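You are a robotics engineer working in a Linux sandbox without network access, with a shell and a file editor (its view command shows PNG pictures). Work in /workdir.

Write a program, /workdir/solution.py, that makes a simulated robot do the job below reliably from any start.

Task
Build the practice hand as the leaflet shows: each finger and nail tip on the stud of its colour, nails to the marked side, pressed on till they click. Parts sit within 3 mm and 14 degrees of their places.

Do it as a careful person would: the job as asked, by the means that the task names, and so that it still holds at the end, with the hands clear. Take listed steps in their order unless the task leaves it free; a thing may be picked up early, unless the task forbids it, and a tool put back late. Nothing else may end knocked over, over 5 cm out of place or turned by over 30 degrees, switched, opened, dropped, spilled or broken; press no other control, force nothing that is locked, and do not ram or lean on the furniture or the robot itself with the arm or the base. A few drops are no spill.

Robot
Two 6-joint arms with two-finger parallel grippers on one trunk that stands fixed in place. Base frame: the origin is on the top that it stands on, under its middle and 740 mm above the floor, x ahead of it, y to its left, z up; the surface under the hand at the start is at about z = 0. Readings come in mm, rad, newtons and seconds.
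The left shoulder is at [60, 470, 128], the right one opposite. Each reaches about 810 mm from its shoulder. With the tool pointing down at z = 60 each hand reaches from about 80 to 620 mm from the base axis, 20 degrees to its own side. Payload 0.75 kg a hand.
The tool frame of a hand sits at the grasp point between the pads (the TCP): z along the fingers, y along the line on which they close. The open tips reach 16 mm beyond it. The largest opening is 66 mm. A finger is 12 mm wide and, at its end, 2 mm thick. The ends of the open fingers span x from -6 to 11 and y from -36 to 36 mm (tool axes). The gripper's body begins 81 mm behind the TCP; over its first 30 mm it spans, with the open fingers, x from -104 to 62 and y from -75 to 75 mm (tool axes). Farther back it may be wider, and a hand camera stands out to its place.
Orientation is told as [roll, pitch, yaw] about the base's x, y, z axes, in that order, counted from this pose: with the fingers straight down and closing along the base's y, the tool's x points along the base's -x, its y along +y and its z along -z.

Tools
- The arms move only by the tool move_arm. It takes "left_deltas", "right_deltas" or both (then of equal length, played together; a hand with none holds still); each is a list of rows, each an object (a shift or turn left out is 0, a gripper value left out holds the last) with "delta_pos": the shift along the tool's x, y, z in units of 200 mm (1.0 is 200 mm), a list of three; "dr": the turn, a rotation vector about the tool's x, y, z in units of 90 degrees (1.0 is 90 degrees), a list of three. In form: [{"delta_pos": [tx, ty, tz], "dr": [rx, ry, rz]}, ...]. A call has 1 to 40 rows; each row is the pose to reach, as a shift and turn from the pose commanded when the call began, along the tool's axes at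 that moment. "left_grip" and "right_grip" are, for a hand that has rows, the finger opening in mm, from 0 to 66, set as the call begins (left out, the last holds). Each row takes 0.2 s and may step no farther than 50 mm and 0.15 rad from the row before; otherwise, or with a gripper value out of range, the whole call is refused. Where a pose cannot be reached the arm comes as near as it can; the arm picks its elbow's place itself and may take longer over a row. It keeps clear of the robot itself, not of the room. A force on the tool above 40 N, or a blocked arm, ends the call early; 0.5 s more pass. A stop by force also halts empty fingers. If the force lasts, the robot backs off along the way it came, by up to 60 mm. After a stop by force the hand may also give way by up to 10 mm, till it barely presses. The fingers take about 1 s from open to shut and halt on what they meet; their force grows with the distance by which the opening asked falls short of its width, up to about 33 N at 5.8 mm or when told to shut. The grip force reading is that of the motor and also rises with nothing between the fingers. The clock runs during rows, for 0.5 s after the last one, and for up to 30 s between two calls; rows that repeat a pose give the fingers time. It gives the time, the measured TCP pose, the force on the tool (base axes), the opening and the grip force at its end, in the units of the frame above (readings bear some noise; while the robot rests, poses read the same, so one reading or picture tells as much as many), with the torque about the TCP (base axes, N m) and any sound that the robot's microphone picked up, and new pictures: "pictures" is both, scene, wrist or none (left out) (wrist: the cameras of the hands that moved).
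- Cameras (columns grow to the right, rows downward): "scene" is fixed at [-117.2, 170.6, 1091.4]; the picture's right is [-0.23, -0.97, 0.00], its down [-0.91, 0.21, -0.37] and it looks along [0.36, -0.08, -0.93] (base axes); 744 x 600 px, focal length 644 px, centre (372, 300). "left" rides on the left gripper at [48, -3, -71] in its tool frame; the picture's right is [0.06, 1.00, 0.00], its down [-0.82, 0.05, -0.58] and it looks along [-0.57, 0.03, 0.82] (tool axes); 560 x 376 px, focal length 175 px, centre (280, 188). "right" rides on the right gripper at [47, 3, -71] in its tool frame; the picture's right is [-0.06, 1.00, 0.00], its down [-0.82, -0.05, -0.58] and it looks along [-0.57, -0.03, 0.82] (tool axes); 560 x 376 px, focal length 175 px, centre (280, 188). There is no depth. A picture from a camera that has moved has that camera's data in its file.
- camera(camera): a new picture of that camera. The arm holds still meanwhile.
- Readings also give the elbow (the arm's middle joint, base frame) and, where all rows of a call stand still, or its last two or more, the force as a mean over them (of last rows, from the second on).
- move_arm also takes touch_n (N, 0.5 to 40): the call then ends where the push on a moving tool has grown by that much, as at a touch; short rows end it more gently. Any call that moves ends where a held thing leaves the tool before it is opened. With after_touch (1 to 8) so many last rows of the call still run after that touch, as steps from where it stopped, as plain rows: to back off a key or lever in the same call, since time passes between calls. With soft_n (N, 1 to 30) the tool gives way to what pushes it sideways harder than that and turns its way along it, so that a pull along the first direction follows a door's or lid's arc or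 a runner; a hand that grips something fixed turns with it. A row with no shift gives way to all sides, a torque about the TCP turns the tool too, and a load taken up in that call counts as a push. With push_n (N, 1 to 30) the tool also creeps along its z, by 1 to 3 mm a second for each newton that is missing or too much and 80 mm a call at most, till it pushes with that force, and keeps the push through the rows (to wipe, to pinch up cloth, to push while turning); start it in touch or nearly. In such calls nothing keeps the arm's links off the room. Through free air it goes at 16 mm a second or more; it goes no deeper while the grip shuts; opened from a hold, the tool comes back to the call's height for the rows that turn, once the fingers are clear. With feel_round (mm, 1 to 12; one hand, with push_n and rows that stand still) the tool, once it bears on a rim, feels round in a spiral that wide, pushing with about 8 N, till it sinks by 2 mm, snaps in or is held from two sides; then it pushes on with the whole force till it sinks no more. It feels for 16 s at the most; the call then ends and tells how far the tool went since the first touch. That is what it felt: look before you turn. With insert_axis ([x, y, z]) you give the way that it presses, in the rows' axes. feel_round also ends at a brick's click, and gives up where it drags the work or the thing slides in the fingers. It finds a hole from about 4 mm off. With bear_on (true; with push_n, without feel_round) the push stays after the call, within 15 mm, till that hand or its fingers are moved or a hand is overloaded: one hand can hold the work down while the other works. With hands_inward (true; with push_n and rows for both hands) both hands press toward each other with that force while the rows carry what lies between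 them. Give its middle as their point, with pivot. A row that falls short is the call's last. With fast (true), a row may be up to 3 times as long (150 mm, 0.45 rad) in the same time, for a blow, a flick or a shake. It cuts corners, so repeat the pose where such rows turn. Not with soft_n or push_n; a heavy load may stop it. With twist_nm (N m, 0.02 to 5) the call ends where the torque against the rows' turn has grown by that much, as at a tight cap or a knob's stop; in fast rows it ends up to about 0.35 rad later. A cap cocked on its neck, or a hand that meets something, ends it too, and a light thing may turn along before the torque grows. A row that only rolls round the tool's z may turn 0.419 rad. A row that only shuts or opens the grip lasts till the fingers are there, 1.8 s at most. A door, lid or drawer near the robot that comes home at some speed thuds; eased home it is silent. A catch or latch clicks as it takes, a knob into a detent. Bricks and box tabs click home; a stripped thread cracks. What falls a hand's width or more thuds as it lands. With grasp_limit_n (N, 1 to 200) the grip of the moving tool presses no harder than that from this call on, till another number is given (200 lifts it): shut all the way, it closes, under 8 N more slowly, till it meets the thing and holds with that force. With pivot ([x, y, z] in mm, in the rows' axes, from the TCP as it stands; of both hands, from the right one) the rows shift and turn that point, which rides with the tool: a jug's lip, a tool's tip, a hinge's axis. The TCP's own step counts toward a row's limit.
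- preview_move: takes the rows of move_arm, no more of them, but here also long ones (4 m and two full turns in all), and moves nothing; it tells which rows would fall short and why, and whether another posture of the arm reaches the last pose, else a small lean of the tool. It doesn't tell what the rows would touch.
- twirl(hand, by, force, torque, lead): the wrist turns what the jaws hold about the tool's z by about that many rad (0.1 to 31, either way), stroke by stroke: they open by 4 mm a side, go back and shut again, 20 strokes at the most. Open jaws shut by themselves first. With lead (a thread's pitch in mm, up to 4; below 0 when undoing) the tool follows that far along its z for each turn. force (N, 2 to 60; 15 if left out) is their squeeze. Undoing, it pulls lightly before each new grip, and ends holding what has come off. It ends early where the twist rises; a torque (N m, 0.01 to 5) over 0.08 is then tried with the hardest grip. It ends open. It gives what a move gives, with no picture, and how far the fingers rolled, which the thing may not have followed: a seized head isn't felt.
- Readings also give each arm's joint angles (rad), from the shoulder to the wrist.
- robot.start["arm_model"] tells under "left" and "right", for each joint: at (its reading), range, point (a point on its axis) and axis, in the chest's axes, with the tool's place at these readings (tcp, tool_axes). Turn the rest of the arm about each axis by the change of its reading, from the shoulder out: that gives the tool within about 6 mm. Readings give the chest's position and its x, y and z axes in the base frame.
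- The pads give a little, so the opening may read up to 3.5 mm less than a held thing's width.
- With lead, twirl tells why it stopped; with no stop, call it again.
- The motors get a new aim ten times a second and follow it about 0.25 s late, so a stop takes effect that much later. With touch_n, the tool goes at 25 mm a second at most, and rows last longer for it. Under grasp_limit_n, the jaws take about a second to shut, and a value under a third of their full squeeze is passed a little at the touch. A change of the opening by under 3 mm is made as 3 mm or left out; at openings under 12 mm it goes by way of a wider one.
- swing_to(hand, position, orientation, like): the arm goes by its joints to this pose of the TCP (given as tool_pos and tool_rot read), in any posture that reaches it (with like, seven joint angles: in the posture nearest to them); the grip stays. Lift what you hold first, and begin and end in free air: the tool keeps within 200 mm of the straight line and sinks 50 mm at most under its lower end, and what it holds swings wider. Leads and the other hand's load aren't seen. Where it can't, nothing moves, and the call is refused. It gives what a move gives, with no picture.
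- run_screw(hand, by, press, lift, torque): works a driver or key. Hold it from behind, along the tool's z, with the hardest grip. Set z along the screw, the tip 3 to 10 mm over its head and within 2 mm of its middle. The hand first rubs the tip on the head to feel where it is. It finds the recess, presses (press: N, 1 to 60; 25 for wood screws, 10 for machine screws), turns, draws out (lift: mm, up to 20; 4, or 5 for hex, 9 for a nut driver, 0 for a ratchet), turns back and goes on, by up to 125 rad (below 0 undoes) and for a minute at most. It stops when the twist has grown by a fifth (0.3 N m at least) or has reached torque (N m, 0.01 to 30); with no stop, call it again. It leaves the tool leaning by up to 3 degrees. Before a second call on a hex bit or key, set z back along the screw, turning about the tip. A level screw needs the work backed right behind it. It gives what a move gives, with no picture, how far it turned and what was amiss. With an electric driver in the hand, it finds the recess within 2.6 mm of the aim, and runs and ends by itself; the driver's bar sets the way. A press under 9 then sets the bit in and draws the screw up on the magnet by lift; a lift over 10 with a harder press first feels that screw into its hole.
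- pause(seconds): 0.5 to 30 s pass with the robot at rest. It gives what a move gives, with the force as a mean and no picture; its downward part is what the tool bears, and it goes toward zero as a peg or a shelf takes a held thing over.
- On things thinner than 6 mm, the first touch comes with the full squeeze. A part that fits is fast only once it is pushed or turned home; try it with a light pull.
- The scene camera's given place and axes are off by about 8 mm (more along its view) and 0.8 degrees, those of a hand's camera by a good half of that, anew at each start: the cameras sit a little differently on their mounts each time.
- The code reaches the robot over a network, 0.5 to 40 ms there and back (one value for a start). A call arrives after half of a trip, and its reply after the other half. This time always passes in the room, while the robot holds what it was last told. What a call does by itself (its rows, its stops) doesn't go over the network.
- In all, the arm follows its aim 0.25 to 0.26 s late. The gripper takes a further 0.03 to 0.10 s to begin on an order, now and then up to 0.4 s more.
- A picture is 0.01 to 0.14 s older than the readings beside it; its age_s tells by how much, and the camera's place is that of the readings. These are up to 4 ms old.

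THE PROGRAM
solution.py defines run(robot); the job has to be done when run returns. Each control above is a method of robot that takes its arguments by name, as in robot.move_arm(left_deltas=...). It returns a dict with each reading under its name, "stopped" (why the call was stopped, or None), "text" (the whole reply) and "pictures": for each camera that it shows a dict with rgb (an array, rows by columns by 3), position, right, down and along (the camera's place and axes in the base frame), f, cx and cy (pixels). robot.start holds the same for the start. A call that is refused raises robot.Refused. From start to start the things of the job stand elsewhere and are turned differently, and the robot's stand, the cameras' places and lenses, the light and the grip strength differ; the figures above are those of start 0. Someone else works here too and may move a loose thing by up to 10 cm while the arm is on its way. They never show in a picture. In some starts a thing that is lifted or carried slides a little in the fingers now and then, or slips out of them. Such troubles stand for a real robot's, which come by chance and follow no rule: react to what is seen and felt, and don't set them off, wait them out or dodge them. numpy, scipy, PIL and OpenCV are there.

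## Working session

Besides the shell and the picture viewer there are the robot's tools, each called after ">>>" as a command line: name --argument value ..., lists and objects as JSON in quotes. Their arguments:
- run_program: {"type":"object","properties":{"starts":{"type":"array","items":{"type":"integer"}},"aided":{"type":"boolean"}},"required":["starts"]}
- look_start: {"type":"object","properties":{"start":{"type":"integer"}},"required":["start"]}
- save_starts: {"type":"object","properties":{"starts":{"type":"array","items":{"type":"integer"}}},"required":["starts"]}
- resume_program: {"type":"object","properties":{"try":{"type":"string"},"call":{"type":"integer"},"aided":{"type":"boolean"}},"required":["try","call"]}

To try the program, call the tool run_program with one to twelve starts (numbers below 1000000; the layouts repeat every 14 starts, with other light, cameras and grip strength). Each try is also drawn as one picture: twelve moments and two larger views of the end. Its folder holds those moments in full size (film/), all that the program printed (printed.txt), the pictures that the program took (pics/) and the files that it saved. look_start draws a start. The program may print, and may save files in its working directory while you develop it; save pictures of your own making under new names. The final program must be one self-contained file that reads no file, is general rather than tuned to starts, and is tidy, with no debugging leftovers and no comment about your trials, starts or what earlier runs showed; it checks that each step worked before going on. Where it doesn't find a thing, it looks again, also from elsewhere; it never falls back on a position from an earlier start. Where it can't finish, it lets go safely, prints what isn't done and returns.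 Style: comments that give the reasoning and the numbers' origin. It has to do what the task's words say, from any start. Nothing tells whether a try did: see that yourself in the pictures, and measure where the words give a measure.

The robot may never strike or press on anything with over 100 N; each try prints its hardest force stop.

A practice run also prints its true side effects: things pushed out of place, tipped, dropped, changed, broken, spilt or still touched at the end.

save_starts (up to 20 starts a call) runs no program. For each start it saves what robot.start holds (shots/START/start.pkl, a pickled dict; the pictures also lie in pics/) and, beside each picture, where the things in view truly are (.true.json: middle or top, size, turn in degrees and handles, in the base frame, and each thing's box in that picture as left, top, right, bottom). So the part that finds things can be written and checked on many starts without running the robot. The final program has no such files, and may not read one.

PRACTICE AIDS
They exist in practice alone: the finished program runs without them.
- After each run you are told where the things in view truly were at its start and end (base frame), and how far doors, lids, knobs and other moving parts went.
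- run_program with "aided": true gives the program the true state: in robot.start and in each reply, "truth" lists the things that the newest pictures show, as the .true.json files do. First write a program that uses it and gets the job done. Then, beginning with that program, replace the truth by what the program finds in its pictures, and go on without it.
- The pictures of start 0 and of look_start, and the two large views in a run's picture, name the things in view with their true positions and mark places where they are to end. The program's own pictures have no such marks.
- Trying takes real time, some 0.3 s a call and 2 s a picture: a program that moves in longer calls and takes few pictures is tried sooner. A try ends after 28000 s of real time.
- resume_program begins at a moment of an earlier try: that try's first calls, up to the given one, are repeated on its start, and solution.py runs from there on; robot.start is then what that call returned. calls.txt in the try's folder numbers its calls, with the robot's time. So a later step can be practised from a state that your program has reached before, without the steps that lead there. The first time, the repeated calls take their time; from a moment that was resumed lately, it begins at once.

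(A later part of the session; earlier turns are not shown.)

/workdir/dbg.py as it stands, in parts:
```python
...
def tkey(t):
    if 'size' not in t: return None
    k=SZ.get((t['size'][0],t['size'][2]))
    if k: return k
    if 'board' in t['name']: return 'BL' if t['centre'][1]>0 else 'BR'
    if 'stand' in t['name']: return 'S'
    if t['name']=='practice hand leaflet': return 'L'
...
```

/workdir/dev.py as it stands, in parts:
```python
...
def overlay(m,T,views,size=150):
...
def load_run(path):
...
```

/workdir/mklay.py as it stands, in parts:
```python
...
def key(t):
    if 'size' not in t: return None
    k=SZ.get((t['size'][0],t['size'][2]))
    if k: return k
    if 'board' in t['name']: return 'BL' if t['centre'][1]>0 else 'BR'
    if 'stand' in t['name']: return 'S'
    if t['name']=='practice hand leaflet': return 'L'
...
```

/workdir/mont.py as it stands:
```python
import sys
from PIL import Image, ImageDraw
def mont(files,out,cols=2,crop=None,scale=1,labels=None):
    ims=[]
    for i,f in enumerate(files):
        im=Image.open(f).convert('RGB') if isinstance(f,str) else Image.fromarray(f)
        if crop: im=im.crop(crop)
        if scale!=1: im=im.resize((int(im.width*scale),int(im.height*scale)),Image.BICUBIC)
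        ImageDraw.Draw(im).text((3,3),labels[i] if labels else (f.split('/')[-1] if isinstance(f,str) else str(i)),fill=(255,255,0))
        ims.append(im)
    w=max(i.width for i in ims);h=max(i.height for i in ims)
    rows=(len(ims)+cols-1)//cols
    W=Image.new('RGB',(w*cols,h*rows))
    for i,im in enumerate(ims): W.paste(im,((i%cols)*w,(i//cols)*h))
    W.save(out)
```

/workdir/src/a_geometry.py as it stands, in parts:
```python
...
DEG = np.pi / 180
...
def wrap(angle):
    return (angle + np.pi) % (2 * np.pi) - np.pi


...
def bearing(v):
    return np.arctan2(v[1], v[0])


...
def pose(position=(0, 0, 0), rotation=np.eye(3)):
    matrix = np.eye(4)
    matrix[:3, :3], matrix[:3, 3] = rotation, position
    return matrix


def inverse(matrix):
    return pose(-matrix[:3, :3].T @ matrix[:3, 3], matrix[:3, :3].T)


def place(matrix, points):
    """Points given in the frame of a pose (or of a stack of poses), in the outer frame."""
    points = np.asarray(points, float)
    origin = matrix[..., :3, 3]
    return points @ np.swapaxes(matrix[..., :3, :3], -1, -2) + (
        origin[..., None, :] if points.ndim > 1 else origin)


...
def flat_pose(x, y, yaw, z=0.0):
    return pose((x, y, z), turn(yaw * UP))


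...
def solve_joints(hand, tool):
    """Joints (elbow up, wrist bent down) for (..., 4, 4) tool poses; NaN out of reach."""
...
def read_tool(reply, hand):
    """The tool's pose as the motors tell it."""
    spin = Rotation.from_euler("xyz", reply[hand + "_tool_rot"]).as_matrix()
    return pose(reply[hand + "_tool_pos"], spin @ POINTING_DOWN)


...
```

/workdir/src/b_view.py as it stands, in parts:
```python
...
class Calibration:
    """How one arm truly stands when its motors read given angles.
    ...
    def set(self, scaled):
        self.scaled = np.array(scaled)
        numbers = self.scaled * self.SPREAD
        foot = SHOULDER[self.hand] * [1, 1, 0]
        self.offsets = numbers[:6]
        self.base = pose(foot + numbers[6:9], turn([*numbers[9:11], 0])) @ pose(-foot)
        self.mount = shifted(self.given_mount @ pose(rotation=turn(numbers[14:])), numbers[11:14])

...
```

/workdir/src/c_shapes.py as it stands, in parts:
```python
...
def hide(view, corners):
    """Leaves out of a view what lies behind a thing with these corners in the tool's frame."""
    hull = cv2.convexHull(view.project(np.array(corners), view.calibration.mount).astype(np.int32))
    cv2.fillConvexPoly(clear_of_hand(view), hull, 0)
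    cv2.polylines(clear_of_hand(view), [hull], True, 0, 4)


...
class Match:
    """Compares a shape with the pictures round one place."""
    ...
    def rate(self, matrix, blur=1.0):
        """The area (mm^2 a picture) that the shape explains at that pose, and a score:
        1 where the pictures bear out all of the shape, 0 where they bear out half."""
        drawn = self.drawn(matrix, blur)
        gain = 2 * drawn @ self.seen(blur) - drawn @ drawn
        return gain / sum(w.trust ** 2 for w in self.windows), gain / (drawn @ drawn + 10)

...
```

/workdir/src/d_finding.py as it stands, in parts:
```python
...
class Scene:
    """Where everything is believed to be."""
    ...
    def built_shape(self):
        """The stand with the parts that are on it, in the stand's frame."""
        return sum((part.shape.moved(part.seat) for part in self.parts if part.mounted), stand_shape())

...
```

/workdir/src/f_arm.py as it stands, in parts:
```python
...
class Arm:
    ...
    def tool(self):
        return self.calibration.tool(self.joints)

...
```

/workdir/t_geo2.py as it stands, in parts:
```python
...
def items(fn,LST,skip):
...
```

View /workdir/runs/018_start12/film.png

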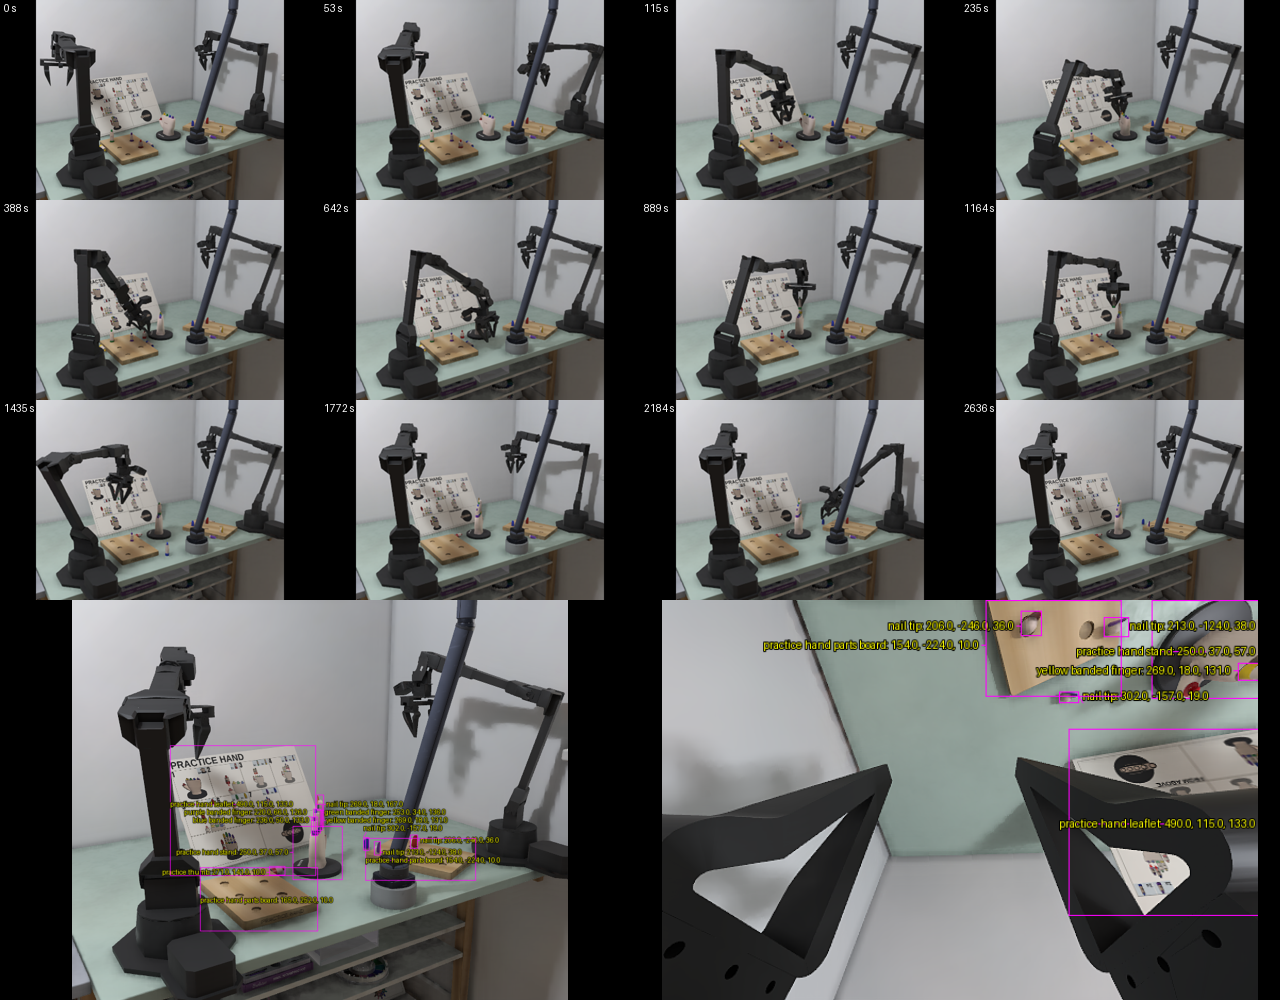

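```bash
cd /workdir; grep -v 'stops so far: [12], the hardest at [0-9]* N$' runs/018_start12/printed.txt | sed 's/| stops so far: 2, the hardest at 56 N//; s/; the commanded pose.*//; s/the left tool went since the first touch/went/; s/the right tool went since the first touch/went/; s/stopped in row 3 (.* hand)//' | tail -n +211 | grep -v -E 'hover|at grasp| down |width|target|held ' | cut -c1-170 | head -150
```

```text
#503 == inspect Fg
#509 inspect Fg 0.86 [249. 123.  32.] tilt 0 ERR [0.8 0.9 0.3] tilt 0 yaw -14
#509 creases -4 0.97 14
#509 creased Fg 0.86 [249. 123.  32.] tilt 0 ERR [0.8 0.9 0.3] tilt 0 yaw -3
#509 plan left lean -6 pinch [ 0.  0. 13.] open+14 roll 0
#522 == mount Fg
#528 stand 0.66 moved [-0.   1.3  0.3] 1.7 [240.4  40.3   1.1] 144.1 ERR [2.2 3.5 1.1] 5.2
#536 above [ 0.1  0.4 13.1] [-0.  -0.1  0.1] F [-0.6  0.9 -3.5] t=1137 TRUE [ 1.5  3.8 13.5] tilt 1 yaw 8
#537 pressed [-4.3 -0.8  8.9] [1.5 3.3 1.3] F [ 5.  -3.1  9. ] t=1155 TRUE [-1.5  1.3 10.5] tilt 2 yaw 9
#543 stand 0.60 moved [-0.   1.   0.2] 1.6 [239.9  39.4   1.4] 145.7 ERR [2.7 3.7 1.4] 6.8
#551 above [ 0.   0.5 12.7] [-0.3 -0.3 -0.1] F [-1.   3.1 -0.6] t=1171 TRUE [ 2.9  3.7 12.5] tilt 2 yaw 9
#552 pressed [ 7.4 12.8 -0.5] [ 1.   2.2 -0.9] F [ 0.3 -0.4  0.4] t=1184 TRUE [ 9.  16.7  0.5] tilt 0 yaw 8
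The green finger: it did not click home.
#566 == inspect Fg
#572 inspect Fg 0.88 [250. 122.  32.] tilt 0 ERR [0.6 0.9 0.2] tilt 0 yaw -2
#572 creases -28 0.7 38
#574 creases -32 1.28 42
#576 creases -38 1.87 46
#578 creases -40 2.58 41
#580 creased Fg 0.88 [250. 122.  32.] tilt 0 ERR [0.6 0.9 0.2] tilt 0 yaw 3
#580 plan left lean 6 pinch [ 0.  0. 13.] open+14 roll 0
#590 == mount Fg
#594 stand 0.90 moved [-2.3 -5.4 -0.6] -5.5 [244.8  42.6   0.8] 140.2 ERR [ 1.1 -1.9  0.8] 1.3
#600 above [ 0.5 -0.1 13.1] [-0.  -0.2  0.1] F [-2.4  5.3 -1.8] t=1262 TRUE [ 3.3  0.1 16.5] tilt 3 yaw 0
#601 pressed [-3.1  0.7 -2.5] [ 0.9  2.  -0.5] F [ 0.2 -1.4  4.2] t=1272 TRUE [-0.2 -0.3  1.5] tilt 1 yaw -2
#607 stand 0.90 moved [-0.5  0.6 -0.3] -1.3 [244.8  41.8   0.5] 139.0 ERR [ 0.6 -1.3  0.5] 0.1
#613 above [-0.2 -0.1 12.2] [-0.1 -0.2  0.2] F [ 2.4 -6.1  0.5] t=1287 TRUE [ 3.3  0.1 16.5] tilt 6 yaw 0
#614 pressed [-2.  -0.2 -4.2] [ 0.7  2.  -0.6] F [-0.2  1.6  0.5] t=1294 TRUE [ 1.2 -0.4  0.5] tilt 1 yaw -2
#618 MOUNTED Fg TRUE [-0.2 -0.3  0.5] tilt 0 yaw -2 real t=1755
#618 == inspect Fb
#622 inspect Fb 0.92 [153. 151.   8.] tilt 90 ERR [-1.   0.9  0.2] tilt 0
#622 costs [np.float64(10.2), np.float64(10.7), np.float64(4.8)]
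#622 plan left lean -90 pinch [ 2.  0. 29.] open+49 roll -0
#640 == inspect Fb
#645 inspect Fb 0.79 [123. 105.   8.] tilt 90 ERR [-1.4  0.9  0.2] tilt 0
#645 costs [np.float64(2.4)]
#645 plan left lean 60 pinch [ 0.2  0.  21.1] open+9 roll -0
#662 == inspect Fb
#667 inspect Fb 0.79 NONE true [26.0, 139.0, 29.0]
The blue finger: it is not where it was.
#669 == inspect Fb
#723 SURVEY t=2096 stand [244.6  40.2  -0.2] 139.5 ERR [-0.3  0.  -0.2] 0.6
#723    Fr 0.65 [277. 140.  10.] tilt 90 ERR [-0.1  1.3 -0.3] tilt 0
#723    Fb 0.44 [ 32. 141.  29.] tilt 0 ERR [-0.2  0.2  0.1] tilt 0 yaw 15
#723    Fp 0.78 [213. 212.  37.] tilt 0 ERR [0.2 1.9 0.1] tilt 0 yaw -40
#723    Nr 0.84 [ 206. -247.   36.] tilt 0 ERR [ 0.4 -0.9 -0.1] tilt 0 yaw 0
#723    Ny 0.68 [  65. -215.   34.] tilt 0 ERR [ 0.3 -0.9 -0.1] tilt 0 yaw -1
#723    Ng 0.75 [ 222. -317.    9.] tilt 86 ERR [-0.4 -1.1  0.3] tilt 0
#723    Nb 0.43 [ 215. -160.   34.] tilt 0 ERR [-0.2 -2.4 -0.4] tilt 0 yaw -10
#723    Np 0.72 [  61. -157.    6.] tilt 96 ERR [ 0.1 -3.8  0.1] tilt -3
#728 inspect Fb 0.74 [ 33. 142.  29.] tilt 0 ERR [ 0.9  1.4 -0.4] tilt 0 yaw 15
#728 creases -104 0.25 76
#731 creases -102 1.03 37
#733 creases -104 1.95 21
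#733 creased Fb 0.74 [ 33. 142.  29.] tilt 0 ERR [ 0.9  1.4 -0.4] tilt 0 yaw 1
#733 plan left lean 6 pinch [ 0.  0. 13.] open+14 roll 0
#746 == mount Fb
#751 stand 0.67 moved [2.6 0.4 0.8] 1.8 [242.4  41.6   0.6] 141.3 ERR [2.3 0.4 0.6] 2.4
#756 above [-0.3  0.  12.5] [-0.1  0.1  0. ] F [ 2.6 -6.2  1. ] t=1619 TRUE [ 1.3  2.5 13. ] tilt 1 yaw 0
#757 pressed [-2.2 -2.3 -0.3] [0.4 1.9 0.4] F [-1.1  0.4 -1.3] t=1628 TRUE [0.5 0.4 0. ] tilt 0 yaw 2
#761 MOUNTED Fb TRUE [0.5 0.4 0. ] tilt 0 yaw 2 real t=2216
#761 == inspect Fp
#765 inspect Fp 0.91 [213. 212.  37.] tilt 0 ERR [0.4 1.8 0.2] tilt 0 yaw -40
#765 creases 0 1.02 21
#765 creased Fp 0.91 [213. 212.  37.] tilt 0 ERR [0.4 1.8 0.2] tilt 0 yaw 5
#765 plan left lean -0 pinch [ 0.  0. 13.] open+14 roll 0
#778 == mount Fp
#782 stand 0.95 moved [-2.2 -4.2  0.3] 1.9 [246.8  43.5   0.9] 143.2 ERR [ 1.  -3.2  0.9] 4.3
#789 above [ 0.   1.4 12.4] [ 0.1 -0.2 -0. ] F [ 3.  -5.6  0.3] t=1671 TRUE [ 0.5  1.9 14. ] tilt 1 yaw 0
#790 pressed [-1.2  0.1 -1.6] [1.1 2.2 0.3] F [-0.5 -0.4 -2.7] t=1680 TRUE [-0.4 -0.1  0. ] tilt 1 yaw 0
#794 MOUNTED Fp TRUE [-1.1 -0.8  0. ] tilt 0 yaw 0 real t=2286
#794 == inspect Ny
#800 inspect Ny 1.00 [  65. -213.   34.] tilt 0 ERR [-0.   0.6 -0.3] tilt 0 yaw 4
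#800 plan right lean -12 pinch [ 0.   0.  12.5] open+14 roll 0
#814 == mount Ny
#819 stand 0.50 moved [-1.1  4.4  0.6] -1.1 [245.   39.3   1.5] 142.1 ERR [-1.2  0.5  1.5] 3.1
#829 above [ 0.  -1.2 17.6] [-1.1 -0.2 -0.2] F [1.8 5.7 1. ] t=1736 TRUE [ 1.6 -4.1 19. ] tilt 6 yaw -6
#830 pressed [-2.5  1.8 -1.9] [-4.6 -1.6  0.3] F [ 0.5 -0.6  0.4] t=1750 TRUE [2.1 1.2 0. ] tilt 4 yaw 0
#834 MOUNTED Ny TRUE [1.4 0.5 0. ] tilt 2 yaw 0 real t=2392
#834 == inspect Ng
#838 inspect Ng 0.93 [ 223. -317.    9.] tilt 87 ERR [ 0.7 -1.4  0.1] tilt 1
#838 costs [None, np.float64(5.9), np.float64(4.0)]
#838 plan right lean -90 pinch [ 1.3 -1.5 20. ] open+37 roll 3
#856 == inspect Ng
#860 inspect Ng 0.86 [ 340. -237.    9.] tilt 86 ERR [ 0.6 -1.9  0.3] tilt -2
#860 costs [np.float64(1.0)]
#860 plan right lean -45 pinch [-0.1  0.3 12. ] open+14 roll 0
#878 == inspect Ng
#883 inspect Ng 0.80 [ 362. -237.   20.] tilt 0 ERR [ 1.9 -2.  -0.2] tilt 0 yaw -0
#883 plan right lean -12 pinch [ 0.  0. 11.] open+14 roll 0
#893 == mount Ng
#895 stand -0.36 moved [-3.  -0.8  1.4] 7.3 [247.9  38.    2.9] 149.3 ERR [0.1 2.5 2.9] 14.4
The green nail tip: the stand is not where it was.
#906 == inspect Ng
#911 inspect Ng 0.78 [143. -91.  20.] tilt 0 ERR [-0.5 -0.1  0.1] tilt 0 yaw -2
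#911 plan right lean -12 pinch [ 0.  0. 11.] open+14 roll 0
#921 == mount Ng
#925 stand -0.37 moved [-3.2 -0.7  0.7] 7.3 [247.9  37.9   2.2] 149.4 ERR [-0.   2.6  2.2] 14.5
The green nail tip: the stand is not where it was.
#937 == inspect Ng
#942 inspect Ng 0.78 [143. -92.  20.] tilt 0 ERR [-0.3 -0.9  0.1] tilt 0 yaw -1
#942 plan right lean 18 pinch [ 0.   0.  12.5] open+14 roll 0
#956 == mount Ng
#961 stand -0.43 moved [-1.5  4.1 -2.7] 7.4 [243.6  35.2  -1.2] 149.5 ERR [ 1.1  7.5 -1.2] 14.6
The green nail tip: the stand is not where it was.
#971 == inspect Ng
#976 inspect Ng 0.59 [145. -93.  20.] tilt 0 ERR [ 0.8 -2.5  0.4] tilt 0 yaw -0
#976 plan right lean -12 pinch [ 0.  0. 11.] open+14 roll 0
#988 == mount Ng
#990 stand -0.37 moved [-3.2 -0.8  0.9] 7.8 [248.   38.    2.5] 149.9 ERR [-0.   2.4  2.5] 14.9
The green nail tip: the stand is not where it was.
#1002 == inspect Nb
#1007 inspect Nb 0.83 [ 200. -158.   27.] tilt 93 ERR [-15.3  -0.9  -6.7] tilt 93 yaw -134
#1007 costs [np.float64(1.9)]
#1007 plan right lean -38 pinch [-1.4 -0.5 12. ] open+14 roll -0
The blue nail tip: it is not where it was.
#1012 == inspect Nb
#1016 inspect Nb 0.85 [ 216. -159.   34.] tilt 0 ERR [ 0.5 -1.9 -0.5] tilt 0 yaw -1
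#1016 plan right lean -12 pinch [ 0.   0.  12.5] open+14 roll 0
#1026 == mount Nb
#1028 stand -0.41 moved [-1.  -4.7  1. ] 17.1 [248.7  42.3   2.5] 159.1 ERR [ 2.6 -1.1  2.5] 24.2
The blue nail tip: the stand is not where it was.
#1035 == inspect Nb
#1040 inspect Nb 0.81 [ 303. -164.   18.] tilt 0 ERR [ 0.6 -2.2 -0.7] tilt 0 yaw -4
#1040 plan right lean -12 pinch [ 0.  0. 11.] open+14 roll 0
#1053 == mount Nb
#1057 stand -0.30 moved [-1.5 -6.6  1.4] 19.4 [250.2  43.6   2.9] 161.4 ERR [ 2.4 -3.1  2.9] 26.5
The blue nail tip: the stand is not where it was.
#1067 == inspect Nb
#1072 inspect Nb 0.81 [ 302. -162.   18.] tilt 0 ERR [ 1.3 -1.9 -0.7] tilt 0 yaw -4
#1072 plan right lean -12 pinch [ 0.  0. 11.] open+14 roll 0
#1083 == mount Nb
#1085 stand -0.38 moved [-1.2 -5.2  0.5] 17.5 [249.1  42.7   2. ] 159.5 ERR [ 2.6 -1.7  2. ] 24.6
The blue nail tip: the stand is not where it was.
#1092 == inspect Nb
#1097 inspect Nb 0.80 [ 303. -164.   18.] tilt 0 ERR [ 1.  -2.1 -0.7] tilt 0 yaw -4
#1097 plan right lean -12 pinch [ 0.  0. 11.] open+14 roll 0
#1110 == mount Nb
#1112 stand -0.60 moved [-1.2 -3.4  0.9] 16.7 [248.   41.3   2.4] 158.7 ERR [2.3 0.1 2.4] 23.8
The blue nail tip: the stand is not where it was.
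#1122 == inspect Nb
#1127 inspect Nb 0.82 [ 304. -165.   18.] tilt 0 ERR [ 1.2 -1.9 -0.6] tilt 0 yaw -3
#1127 plan right lean -18 pinch [ 0.  0. 11.] open+14 roll 0
#1136 == mount Nb
#1140 stand -0.43 moved [-0.5  1.3  0.4] 17.3 [244.6  38.    1.9] 159.4 ERR [2.4 4.8 1.9] 24.4
The blue nail tip: the stand is not where it was.
#1150 == inspect Np
#1154 inspect Np 0.97 [  61. -155.    6.] tilt 98 ERR [-0.  -2.2 -0.2] tilt -1
#1154 costs [None, np.float64(15.1)]
#1154 plan right lean 120 pinch [-1.5 -2.4 10. ] open+6 roll 12
```

```bash
cat /tmp/bash_jobs.1000/cdec0d39123c/stdout | tail -12; cat /tmp/b.txt | tail
```

```text
12 69 Fr D; Fy end 4.7 l; Fg D; Fb up 10.5 l lay 8.7 l end 1.8 l; Fp D; Nr D; Ny D; Ng lay 3.2 r end 1.0 r; Nb D; Np
13 58 Fr up 8.4 l lay 9.3 l end 1.0 l; Fy D; Fg D; Fb D; Fp end 3.9 l; Nr up 2.0 r; Ny end 6.7 r; Ng up 1.0 r; Nb D; Np end 13.0 r
0 19 14   Fr 0.69; Fy 0.29; Fg 0.39; Fb 0.57; Fp 0.63; Nr 0.83; Ny 0.71; Ng 0.16 !! e[113. 228. -14.] tilt 86/0 yaw 72; Nb 0.53; Np 0.41 !! e[-1.  3.  1.] tilt 90/99 yaw 0
1 24 19   Fr 0.74; Fy 0.61; Fg 0.74; Fb 0.58; Fp 0.82; Nr 0.85 !! e[-2.  2. -1.] tilt 93/90 yaw 0; Ny 0.17 !! e[ 0. -6. -1.] tilt 89/86 yaw 0; Ng 0.79; Nb 0.20 !! e[-26. 268. -13.] tilt 86/0 yaw -46; Np 0.72
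2 23 14   Fr 0.60; Fy MISSING; Fg 0.59; Fb 0.60; Fp 0.40; Nr 0.70; Ny 0.48 !! e[  4. 334. -22.] tilt 86/0 yaw -178; Ng MISSING; Nb 0.45 !! e[ 1. -2.  1.] tilt 90/99 yaw 0; Np 0.39 !! e[ 2. -0.  1.] tilt 90/99 yaw 0
3 18 14   Fr 0.73 !! e[-4.  1. -0.] tilt 90/89 yaw 0; Fy 0.23; Fg 0.30; Fb 0.76; Fp 0.78; Nr 0.53 !! e[-2.  2. -0.] tilt 86/87 yaw 0; Ny 0.51 !! e[ 1. -3.  1.] tilt 90/99 yaw 0; Ng 0.61; Nb 0.35; Np 0.73
5 24 18   Fr 0.51; Fy 0.57; Fg 0.68; Fb 0.58; Fp 0.61; Nr 0.71; Ny 0.58; Ng 0.62; Nb 0.63; Np 0.62
0 86 Fr D; Fy D; Fg D; Fb; Fp up 4.1 l; Nr up 7.0 r lay 3.3 r end 3.3 r; Ny end 9.4 r; Ng; Nb up 1.0 r; Np up 9.9 r lay 9.6 r end 4.1 r
1 151 Fr up 7.7 l lay 8.0 l end 6.6 l; Fy end 2.7 l; Fg up 3.5 l; Fb up 2.4 l; Fp end 6.2 l; Nr end 8.6 r; Ny up 1.0 r; Ng up 3.2 r; Nb lay 5.4 l; Np D
2 102 Fr D; Fg D; Fb end 6.2 l; Fp up 1.7 l; Nr; Ny up 2.3 l; Nb; Np lay 1.3 r end 1.9 r
3 110 Fr; Fy D; Fg D; Fb up 6.9 l lay 4.6 l end 1.8 l; Fp D; Nr up 1.0 r; Ny; Ng up 12.7 r lay 4.0 r; Nb D; Np
5 157 Fr up 13.1 l lay 11.4 l end 3.8 l; Fy lay 5.7 l end 1.3 l; Fg end 5.4 l; Fb up 3.8 l; Fp lay 3.6 l; Nr lay 11.8 r end 1.0 r; Ny end 4.5 r; Ng; Nb D; Np up 8.6 r lay 1.2 r
12 58 Fr seat[l lean-0 h1] direct l lean-0 h13 o14 roll0
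   Fy seat[l lean-0 h1] | end 3.8 l
   Fg seat[l lean-0 h1] direct l lean-0 h13 o14 roll0
   Fb seat[l lean-0 h1] | lay 10.6 l | end 2.8 l
   Fp seat[l lean-0 h1] direct l lean-0 h13 o14 roll0
   Nr seat[r lean-0 h1] direct r lean-0 h11 o14 roll0
   Ny seat[r lean-6 h1] direct r lean-0 h11 o14 roll0
   Ng seat[r lean-0 h1] | lay 2.1 r | end 1.8 r
   Nb seat[r lean-0 h1] direct r lean-0 h11 o14 roll0
   Np seat[r lean-0 h1]
```

```bash
cd /workdir; cat dev.py t_show.py; ls -la runs/018_start12 | head -20; cat > t_y.py <<'E'
from dev import *
import pickle
run=sys.argv[1]
LOG,c,boards=pickle.load(open(f'runs/{run}/log.pkl','rb'))
SN,_=pickle.load(open(f'runs/{run}/snap.pkl','rb')); W=list(SN.values())[0]['G']['W']
cal={}
for h,(m,x,t) in c.items(): cal[h]=Calibration(h,m); cal[h].set(x); cal[h].table_chroma=t
T={}
for i,o in enumerate(LOG):
    prev=dict(T)
    for t in o.get('truth') or []: T[tkey(t)]=t
    h=o['hand']; tool=cal[h].tool(solve_joints(h,read_tool(o,h)))
    if o['tag'].startswith('pick') and o['options'].get(h+'_grip')==0:
        k=o['tag'].split()[1]; t0=prev[k]
        # next picture
        for j in range(i,i+12):
            tt=[t for t in LOG[j].get('truth') or [] if tkey(t)==k]
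            if tt and LOG[j].get('pictures'): break
        tool2=cal[h].tool(solve_joints(h,read_tool(LOG[j],h)))
        f=lambda t,tool: wrap((t['yaw']*DEG+bearing(W[:3,0]))+np.pi/2-bearing(tool[:3,1]))/DEG
        if t0['tilt']<20 and tt: print(i,k,'before %.0f after %.0f'%(f(t0,tool),f(tt[0],tool2)),'w %.1f'%o[h+'_grip_width'], 'z',t0['centre'][2], 'off',(inverse(tool)@np.r_[place(W,t0['centre']),1])[:2].round(1))
E
python3 t_y.py 018_start12
```

```text
import glob,pickle,time,json,sys
exec(compile(''.join(open(f).read() for f in sorted(glob.glob('/workdir/src/*.py'))),'SRC','exec'))
from mont import mont
np.set_printoptions(precision=2,suppress=True,linewidth=200)
def load_survey(path):
    L=[o for o in pickle.load(open(path,'rb')) if 'scene' not in o['pictures']]
    cal={}
    for h in SIDE:
        M=[inverse(read_tool(o,h))@read_camera(o['pictures'][h]) for o in L if h in o['pictures']]
        cal[h]=Calibration(h,pose(np.mean([m[:3,3] for m in M],0),Rotation.from_matrix([m[:3,:3] for m in M]).mean().as_matrix()))
    return L,cal,[View(cal[list(o['pictures'])[0]],o) for o in L]
def cached(s):
    c,B=pickle.load(open(f'/workdir/cache_cal{s}.pkl','rb')); cal={}
    for h,(m,x,t) in c.items(): cal[h]=Calibration(h,m); cal[h].set(x); cal[h].table_chroma=t
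    return cal,B
def views_of(path,cal):
    V=[]
    for o in pickle.load(open(path,'rb')):
        h=list(o['pictures'])[0]
        if h in SIDE: V.append(View(cal[h],o)); V[-1].truth=o.get('truth',[]); V[-1].tag=o.get('tag')
    return V
def crop(im,u,v,r,s,gain=1.0):
    M=np.array([[s,0,s*(r-u+.5)-.5],[0,s,s*(r-v+.5)-.5]],float)
    return np.clip(cv2.warpAffine(im,M,(int(2*r*s),int(2*r*s)),flags=cv2.INTER_CUBIC)*float(gain),0,255).astype(np.uint8)
def overlay(m,T,views,size=150):
    out=[]
    for w,v in zip(m.windows,views):
        im=np.clip(sample(v.rgb,w.pixels)*1.2,0,255).astype(np.uint8); d=w.draw(m.shape,T)
        S=2; im=cv2.resize(im,None,fx=S,fy=S,interpolation=cv2.INTER_CUBIC); d=cv2.resize(d,None,fx=S,fy=S)
        for c,col in((1,(255,255,255)),(0,(0,255,255))):
            cv2.drawContours(im,cv2.findContours((d[...,c]>.5).astype(np.uint8),cv2.RETR_LIST,cv2.CHAIN_APPROX_NONE)[0],-1,col,1)
        se=cv2.resize((np.dstack([w.seen[...,0],w.seen[...,1]*.6,(1-w.known[...,1]).clip(0,1)])*255).astype(np.uint8),None,fx=S,fy=S)
        out.append(cv2.resize(np.vstack([im,se]),(size,2*size),interpolation=cv2.INTER_AREA))
    return out
def load_run(path):
    L,c,B=pickle.load(open(path+'/log.pkl','rb')); cal={}
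    for h,(m,x,t) in c.items(): cal[h]=Calibration(h,m); cal[h].set(x); cal[h].table_chroma=t
    V=[]
    for i,o in enumerate(L):
        if o['hand'] in o.get('pictures',{}):
            v=View(cal[o['hand']],o); v.truth=o.get('truth',[]); v.tag=o['tag']; v.n=i+1; V.append(v)
    return L,cal,B,V
# t_show.py RUN n1,n2.. [KEY radius scale] : pictures of calls, cropped round a part's true place
from dev import *
from mklay import key
run=sys.argv[1]; L,cal,B,V=load_run('runs/'+run); base=pickle.load(open(f'runs/{run}/snap.pkl','rb'))[1]; W=list(pickle.load(open(f'runs/{run}/snap.pkl','rb'))[0].values())[0]['G']['W']
want=[]
for a in sys.argv[2].split(','): want+=list(range(int(a.split('-')[0]),int(a.split('-')[-1])+1))
ims=[];lab=[]
for v in V:
    if v.n+base in want:
        im=v.rgb
        if len(sys.argv)>3:
            t=[t for t in v.truth if key(t)==sys.argv[3]]
            u=v.project(place(W,t[0]['centre'])) if t else v.project(place(v.tool,PINCH))
            im=crop(v.rgb,*u,int(sys.argv[4]),float(sys.argv[5]),1.15)
        ims.append(im); lab.append(str(v.n+base))
mont(ims,'v/a.png',cols=max(1,min(len(ims),1700//ims[0].shape[1])),labels=lab)
total 174188
drwxr-xr-x  4 agent agent      4096 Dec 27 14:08 .
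drwxr-xr-x 39 agent agent      4096 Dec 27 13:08 ..
-rw-r--r--  1 agent agent     28864 Jan  1  1970 calls.txt
drwxr-xr-x  2 agent agent      4096 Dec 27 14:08 film
-rw-r--r--  1 agent agent   1137504 Jan  1  1970 film.png
-rw-r--r--  1 agent agent 176747519 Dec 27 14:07 log.pkl
drwxr-xr-x  2 agent agent     20480 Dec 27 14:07 pics
-rw-r--r--  1 agent agent    100189 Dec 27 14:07 printed.txt
-rw-r--r--  1 agent agent    203329 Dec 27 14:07 snap.pkl
-rw-r--r--  1 agent agent     98961 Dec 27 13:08 solution.pyTraceback (most recent call last):
  File "/workdir/t_y.py", line 11, in <module>
    for t in o.get('truth') or []: T[tkey(t)]=t
                                     ^^^^
NameError: name 'tkey' is not defined
```

```bash
cd /workdir; df -h . | tail -1; du -sh runs; sed -i 's/^import pickle$/import pickle\nfrom mklay import key as tkey/' t_y.py; python3 t_y.py 018_start12; python3 t_show.py 018_start12 55-59,109-115,175-181 Fr 22 5
```

```text
/dev/vda        252G  2.5G   79G   3% /
1007M	runs
70 Fr before -91 after -91 w 18.3 z 35.0 off [ 2.5 -1.1]
124 Fr before 119 after 99 w 18.3 z 20.0 off [2.4 1.3]
193 Fr before 153 after 153 w 18.3 z 20.0 off [3.7 2.2]
380 Fy before -25 after -24 w 15.6 z 27.0 off [10.2  0.3]
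412 Fg before -177 after -169 w 16.5 z 47.0 off [ 6.7 -1.8]
463 Fg before 2 after 20 w 16.2 z 32.0 off [8.6 1.2]
520 Fg before 2 after 3 w 16.5 z 32.0 off [ 8.5 -1.4]
588 Fg before 165 after 165 w 16.5 z 32.0 off [1.9 0.3]
744 Fb before -1 after -0 w 15.0 z 29.0 off [1.1 0.2]
776 Fp before 175 after 174 w 13.8 z 37.0 off [ 2.3 -0. ]
812 Ny before -171 after -175 w 15.0 z 34.0 off [ 1.4 -1.1]
891 Ng before -167 after -170 w 15.9 z 20.0 off [5.7 2.3]
919 Ng before -166 after -170 w 15.9 z 20.0 off [6.  0.3]
954 Ng before 13 after 12 w 16.2 z 20.0 off [ 0.6 -0.2]
986 Ng before -167 after -167 w 15.9 z 20.0 off [5.8 1.9]
1024 Nb before -168 after -167 w 14.7 z 34.0 off [5.  2.2]
1051 Nb before -152 after -154 w 14.7 z 19.0 off [6.1 1.5]
1081 Nb before -164 after -163 w 14.7 z 19.0 off [6.  3.2]
1108 Nb before -164 after -164 w 14.7 z 19.0 off [5.4 2.2]
1134 Nb before -153 after -154 w 14.7 z 19.0 off [5.4 3. ]
1221 Np before -167 after -171 w 13.5 z 38.0 off [ 2.7 -1.1]
1249 Np before -153 after -153 w 13.5 z 38.0 off [ 6.6 -0.1]
1282 Np before -153 after -152 w 13.5 z 38.0 off [3.2 1.4]
1310 Np before -164 after -164 w 13.5 z 38.0 off [4.4 1.9]
```

View /workdir/v/a.png

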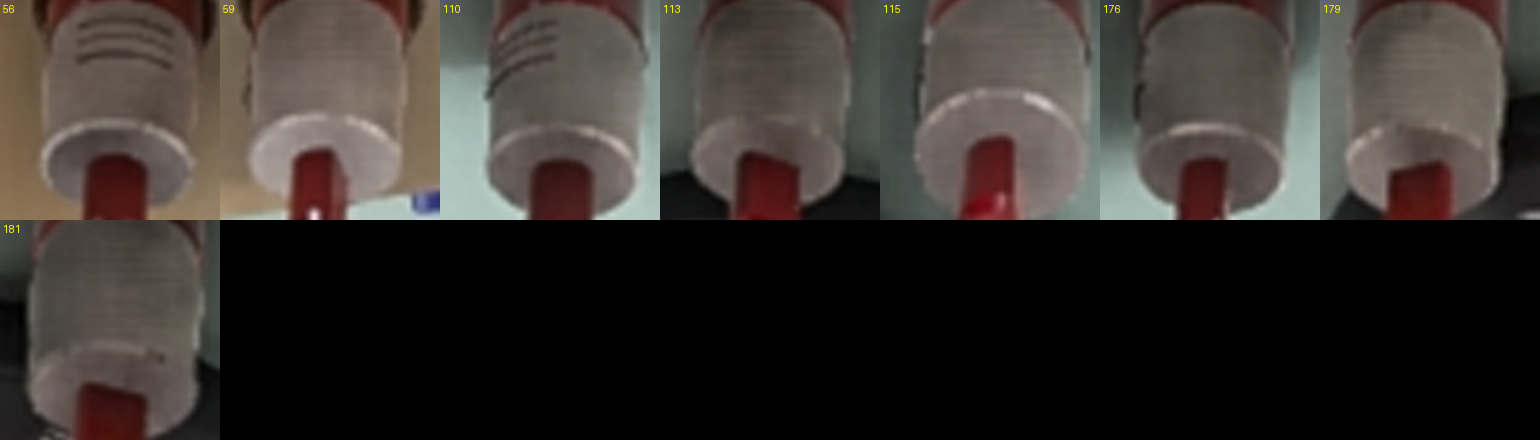

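```bash
cd /workdir; python3 t_show.py 018_start12 74,76,416,418,469,471,526,528,817,819,895,1028
```

```text
(no output)
```

View /workdir/v/a.png

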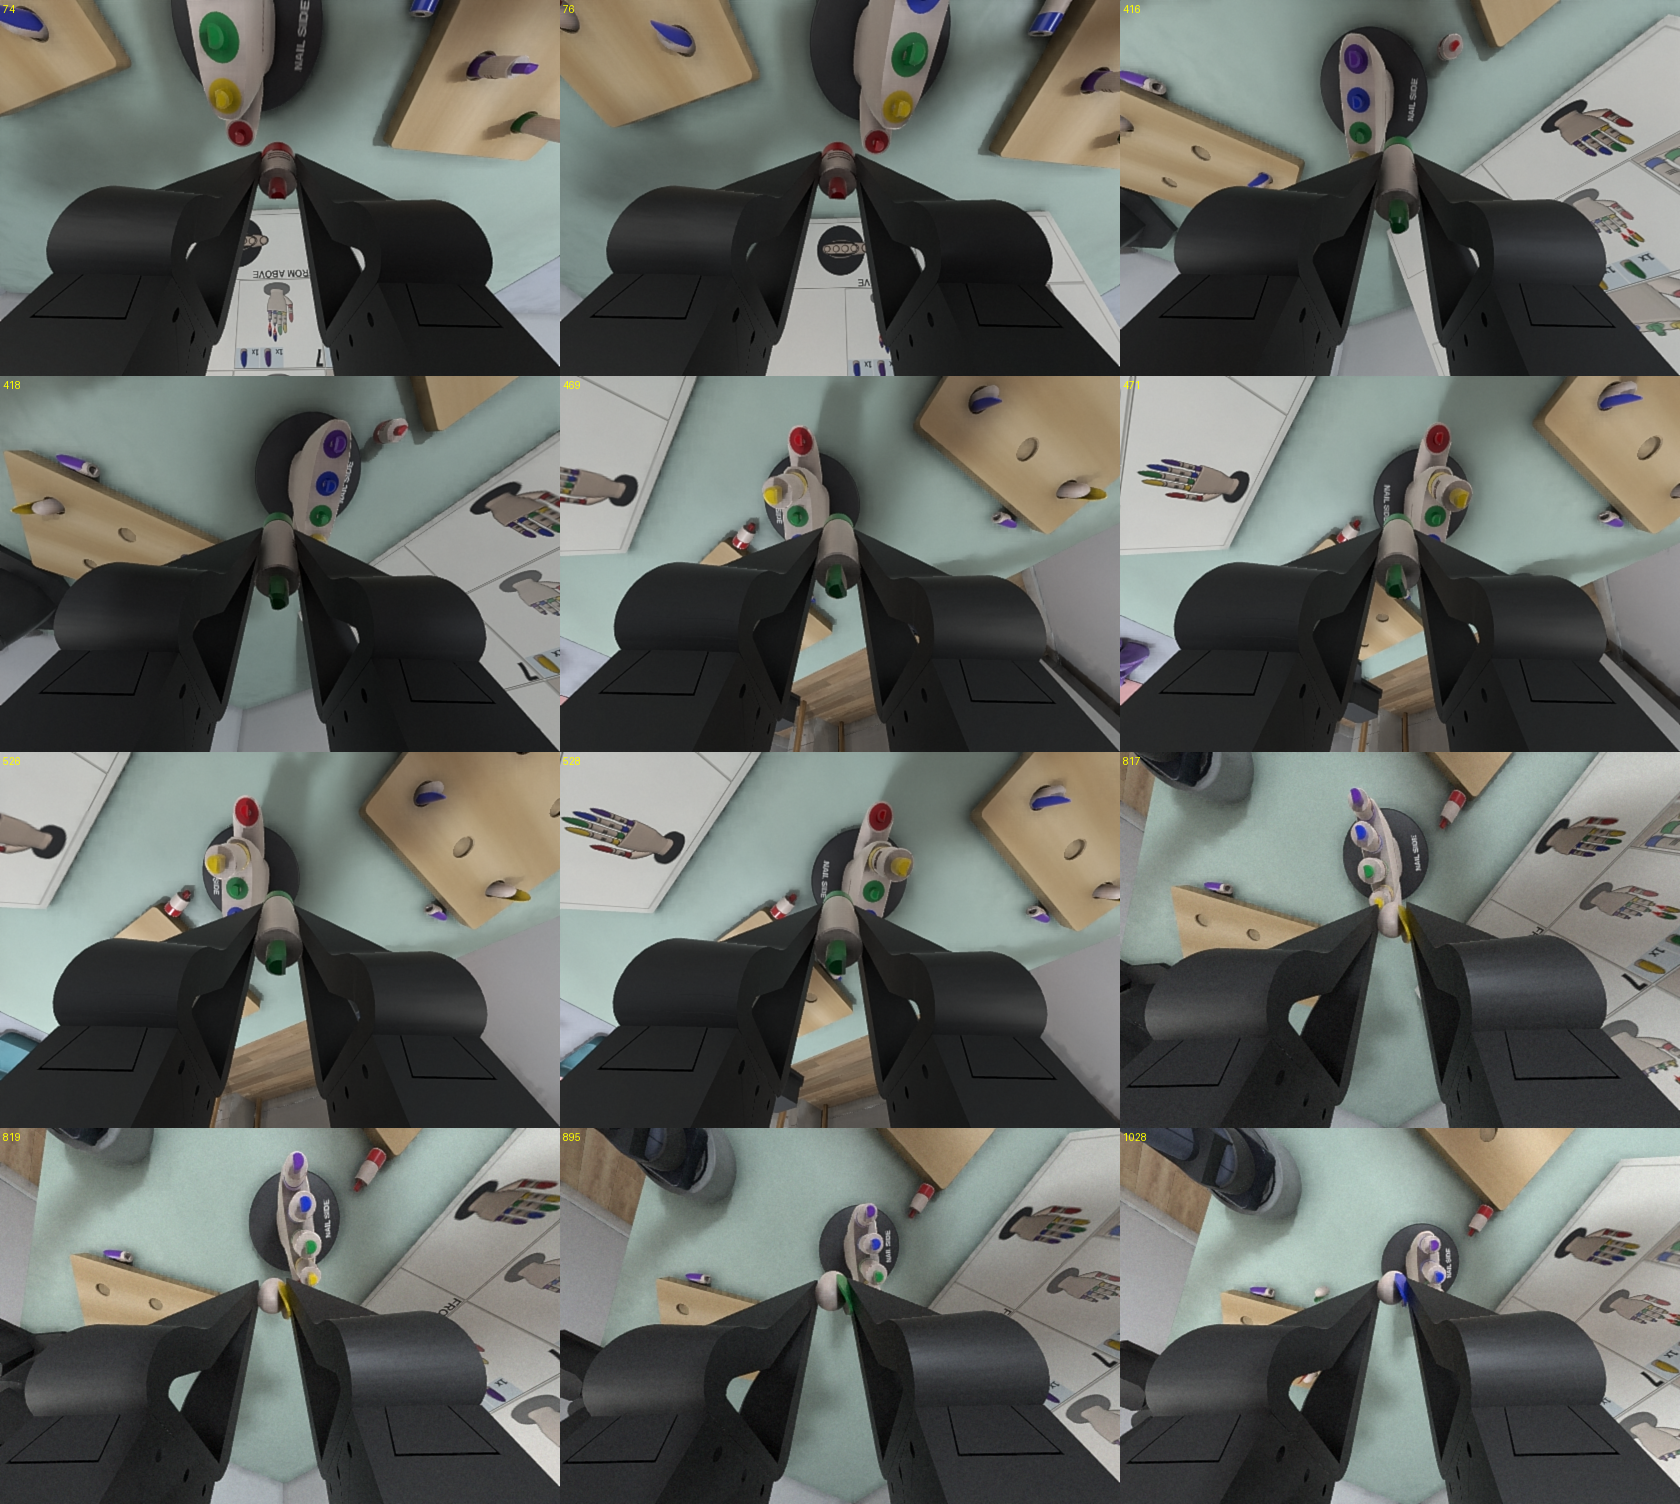

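```bash
cd /workdir; cat > t_st.py <<'E'
from dev import *
from mklay import key
run='018_start12'; L,cal,B,V=load_run('runs/'+run); SN,_=pickle.load(open(f'runs/{run}/snap.pkl','rb')); W=list(SN.values())[0]['G']['W']
def scene_at(n):
    st=SN[max(k for k in SN if k<=n)]; sc=Scene(); sc.boards,sc.stand,sc.leaflet,P=st['scene']
    for p,(T,m) in zip(sc.parts,P): p.pose,p.mounted=T,m
    return sc,sc.parts[st['part']]
def true_stand(v):
    t=[t for t in v.truth if key(t)=='S'][0]; return W@flat_pose(*t['centre'][:2],t['yaw']*DEG)@pose(7*X)
if __name__=='__main__':
    ims=[]
    for n in map(int,sys.argv[1:]):
        v=[v for v in V if v.n==n][0]; sc,p=scene_at(n); hide(v,place(L[n-1]['held'],p.shape.corners)); S=true_stand(v)
        m=Match([v],sc.built_shape(),S,skin_weight=0); ims+=overlay(m,S,[v],400); print(n,m.rate(S))
    mont(ims,'v/a.png',cols=4)
E
python3 t_st.py 526 528 819 895
```

```text
526 (np.float64(264.5535143696021), np.float32(0.5696052))
528 (np.float64(295.1948560307348), np.float32(0.64665544))
819 (np.float64(129.9454860254328), np.float32(0.5311954))
895 (np.float64(81.38561770115518), np.float32(0.43700936))
```

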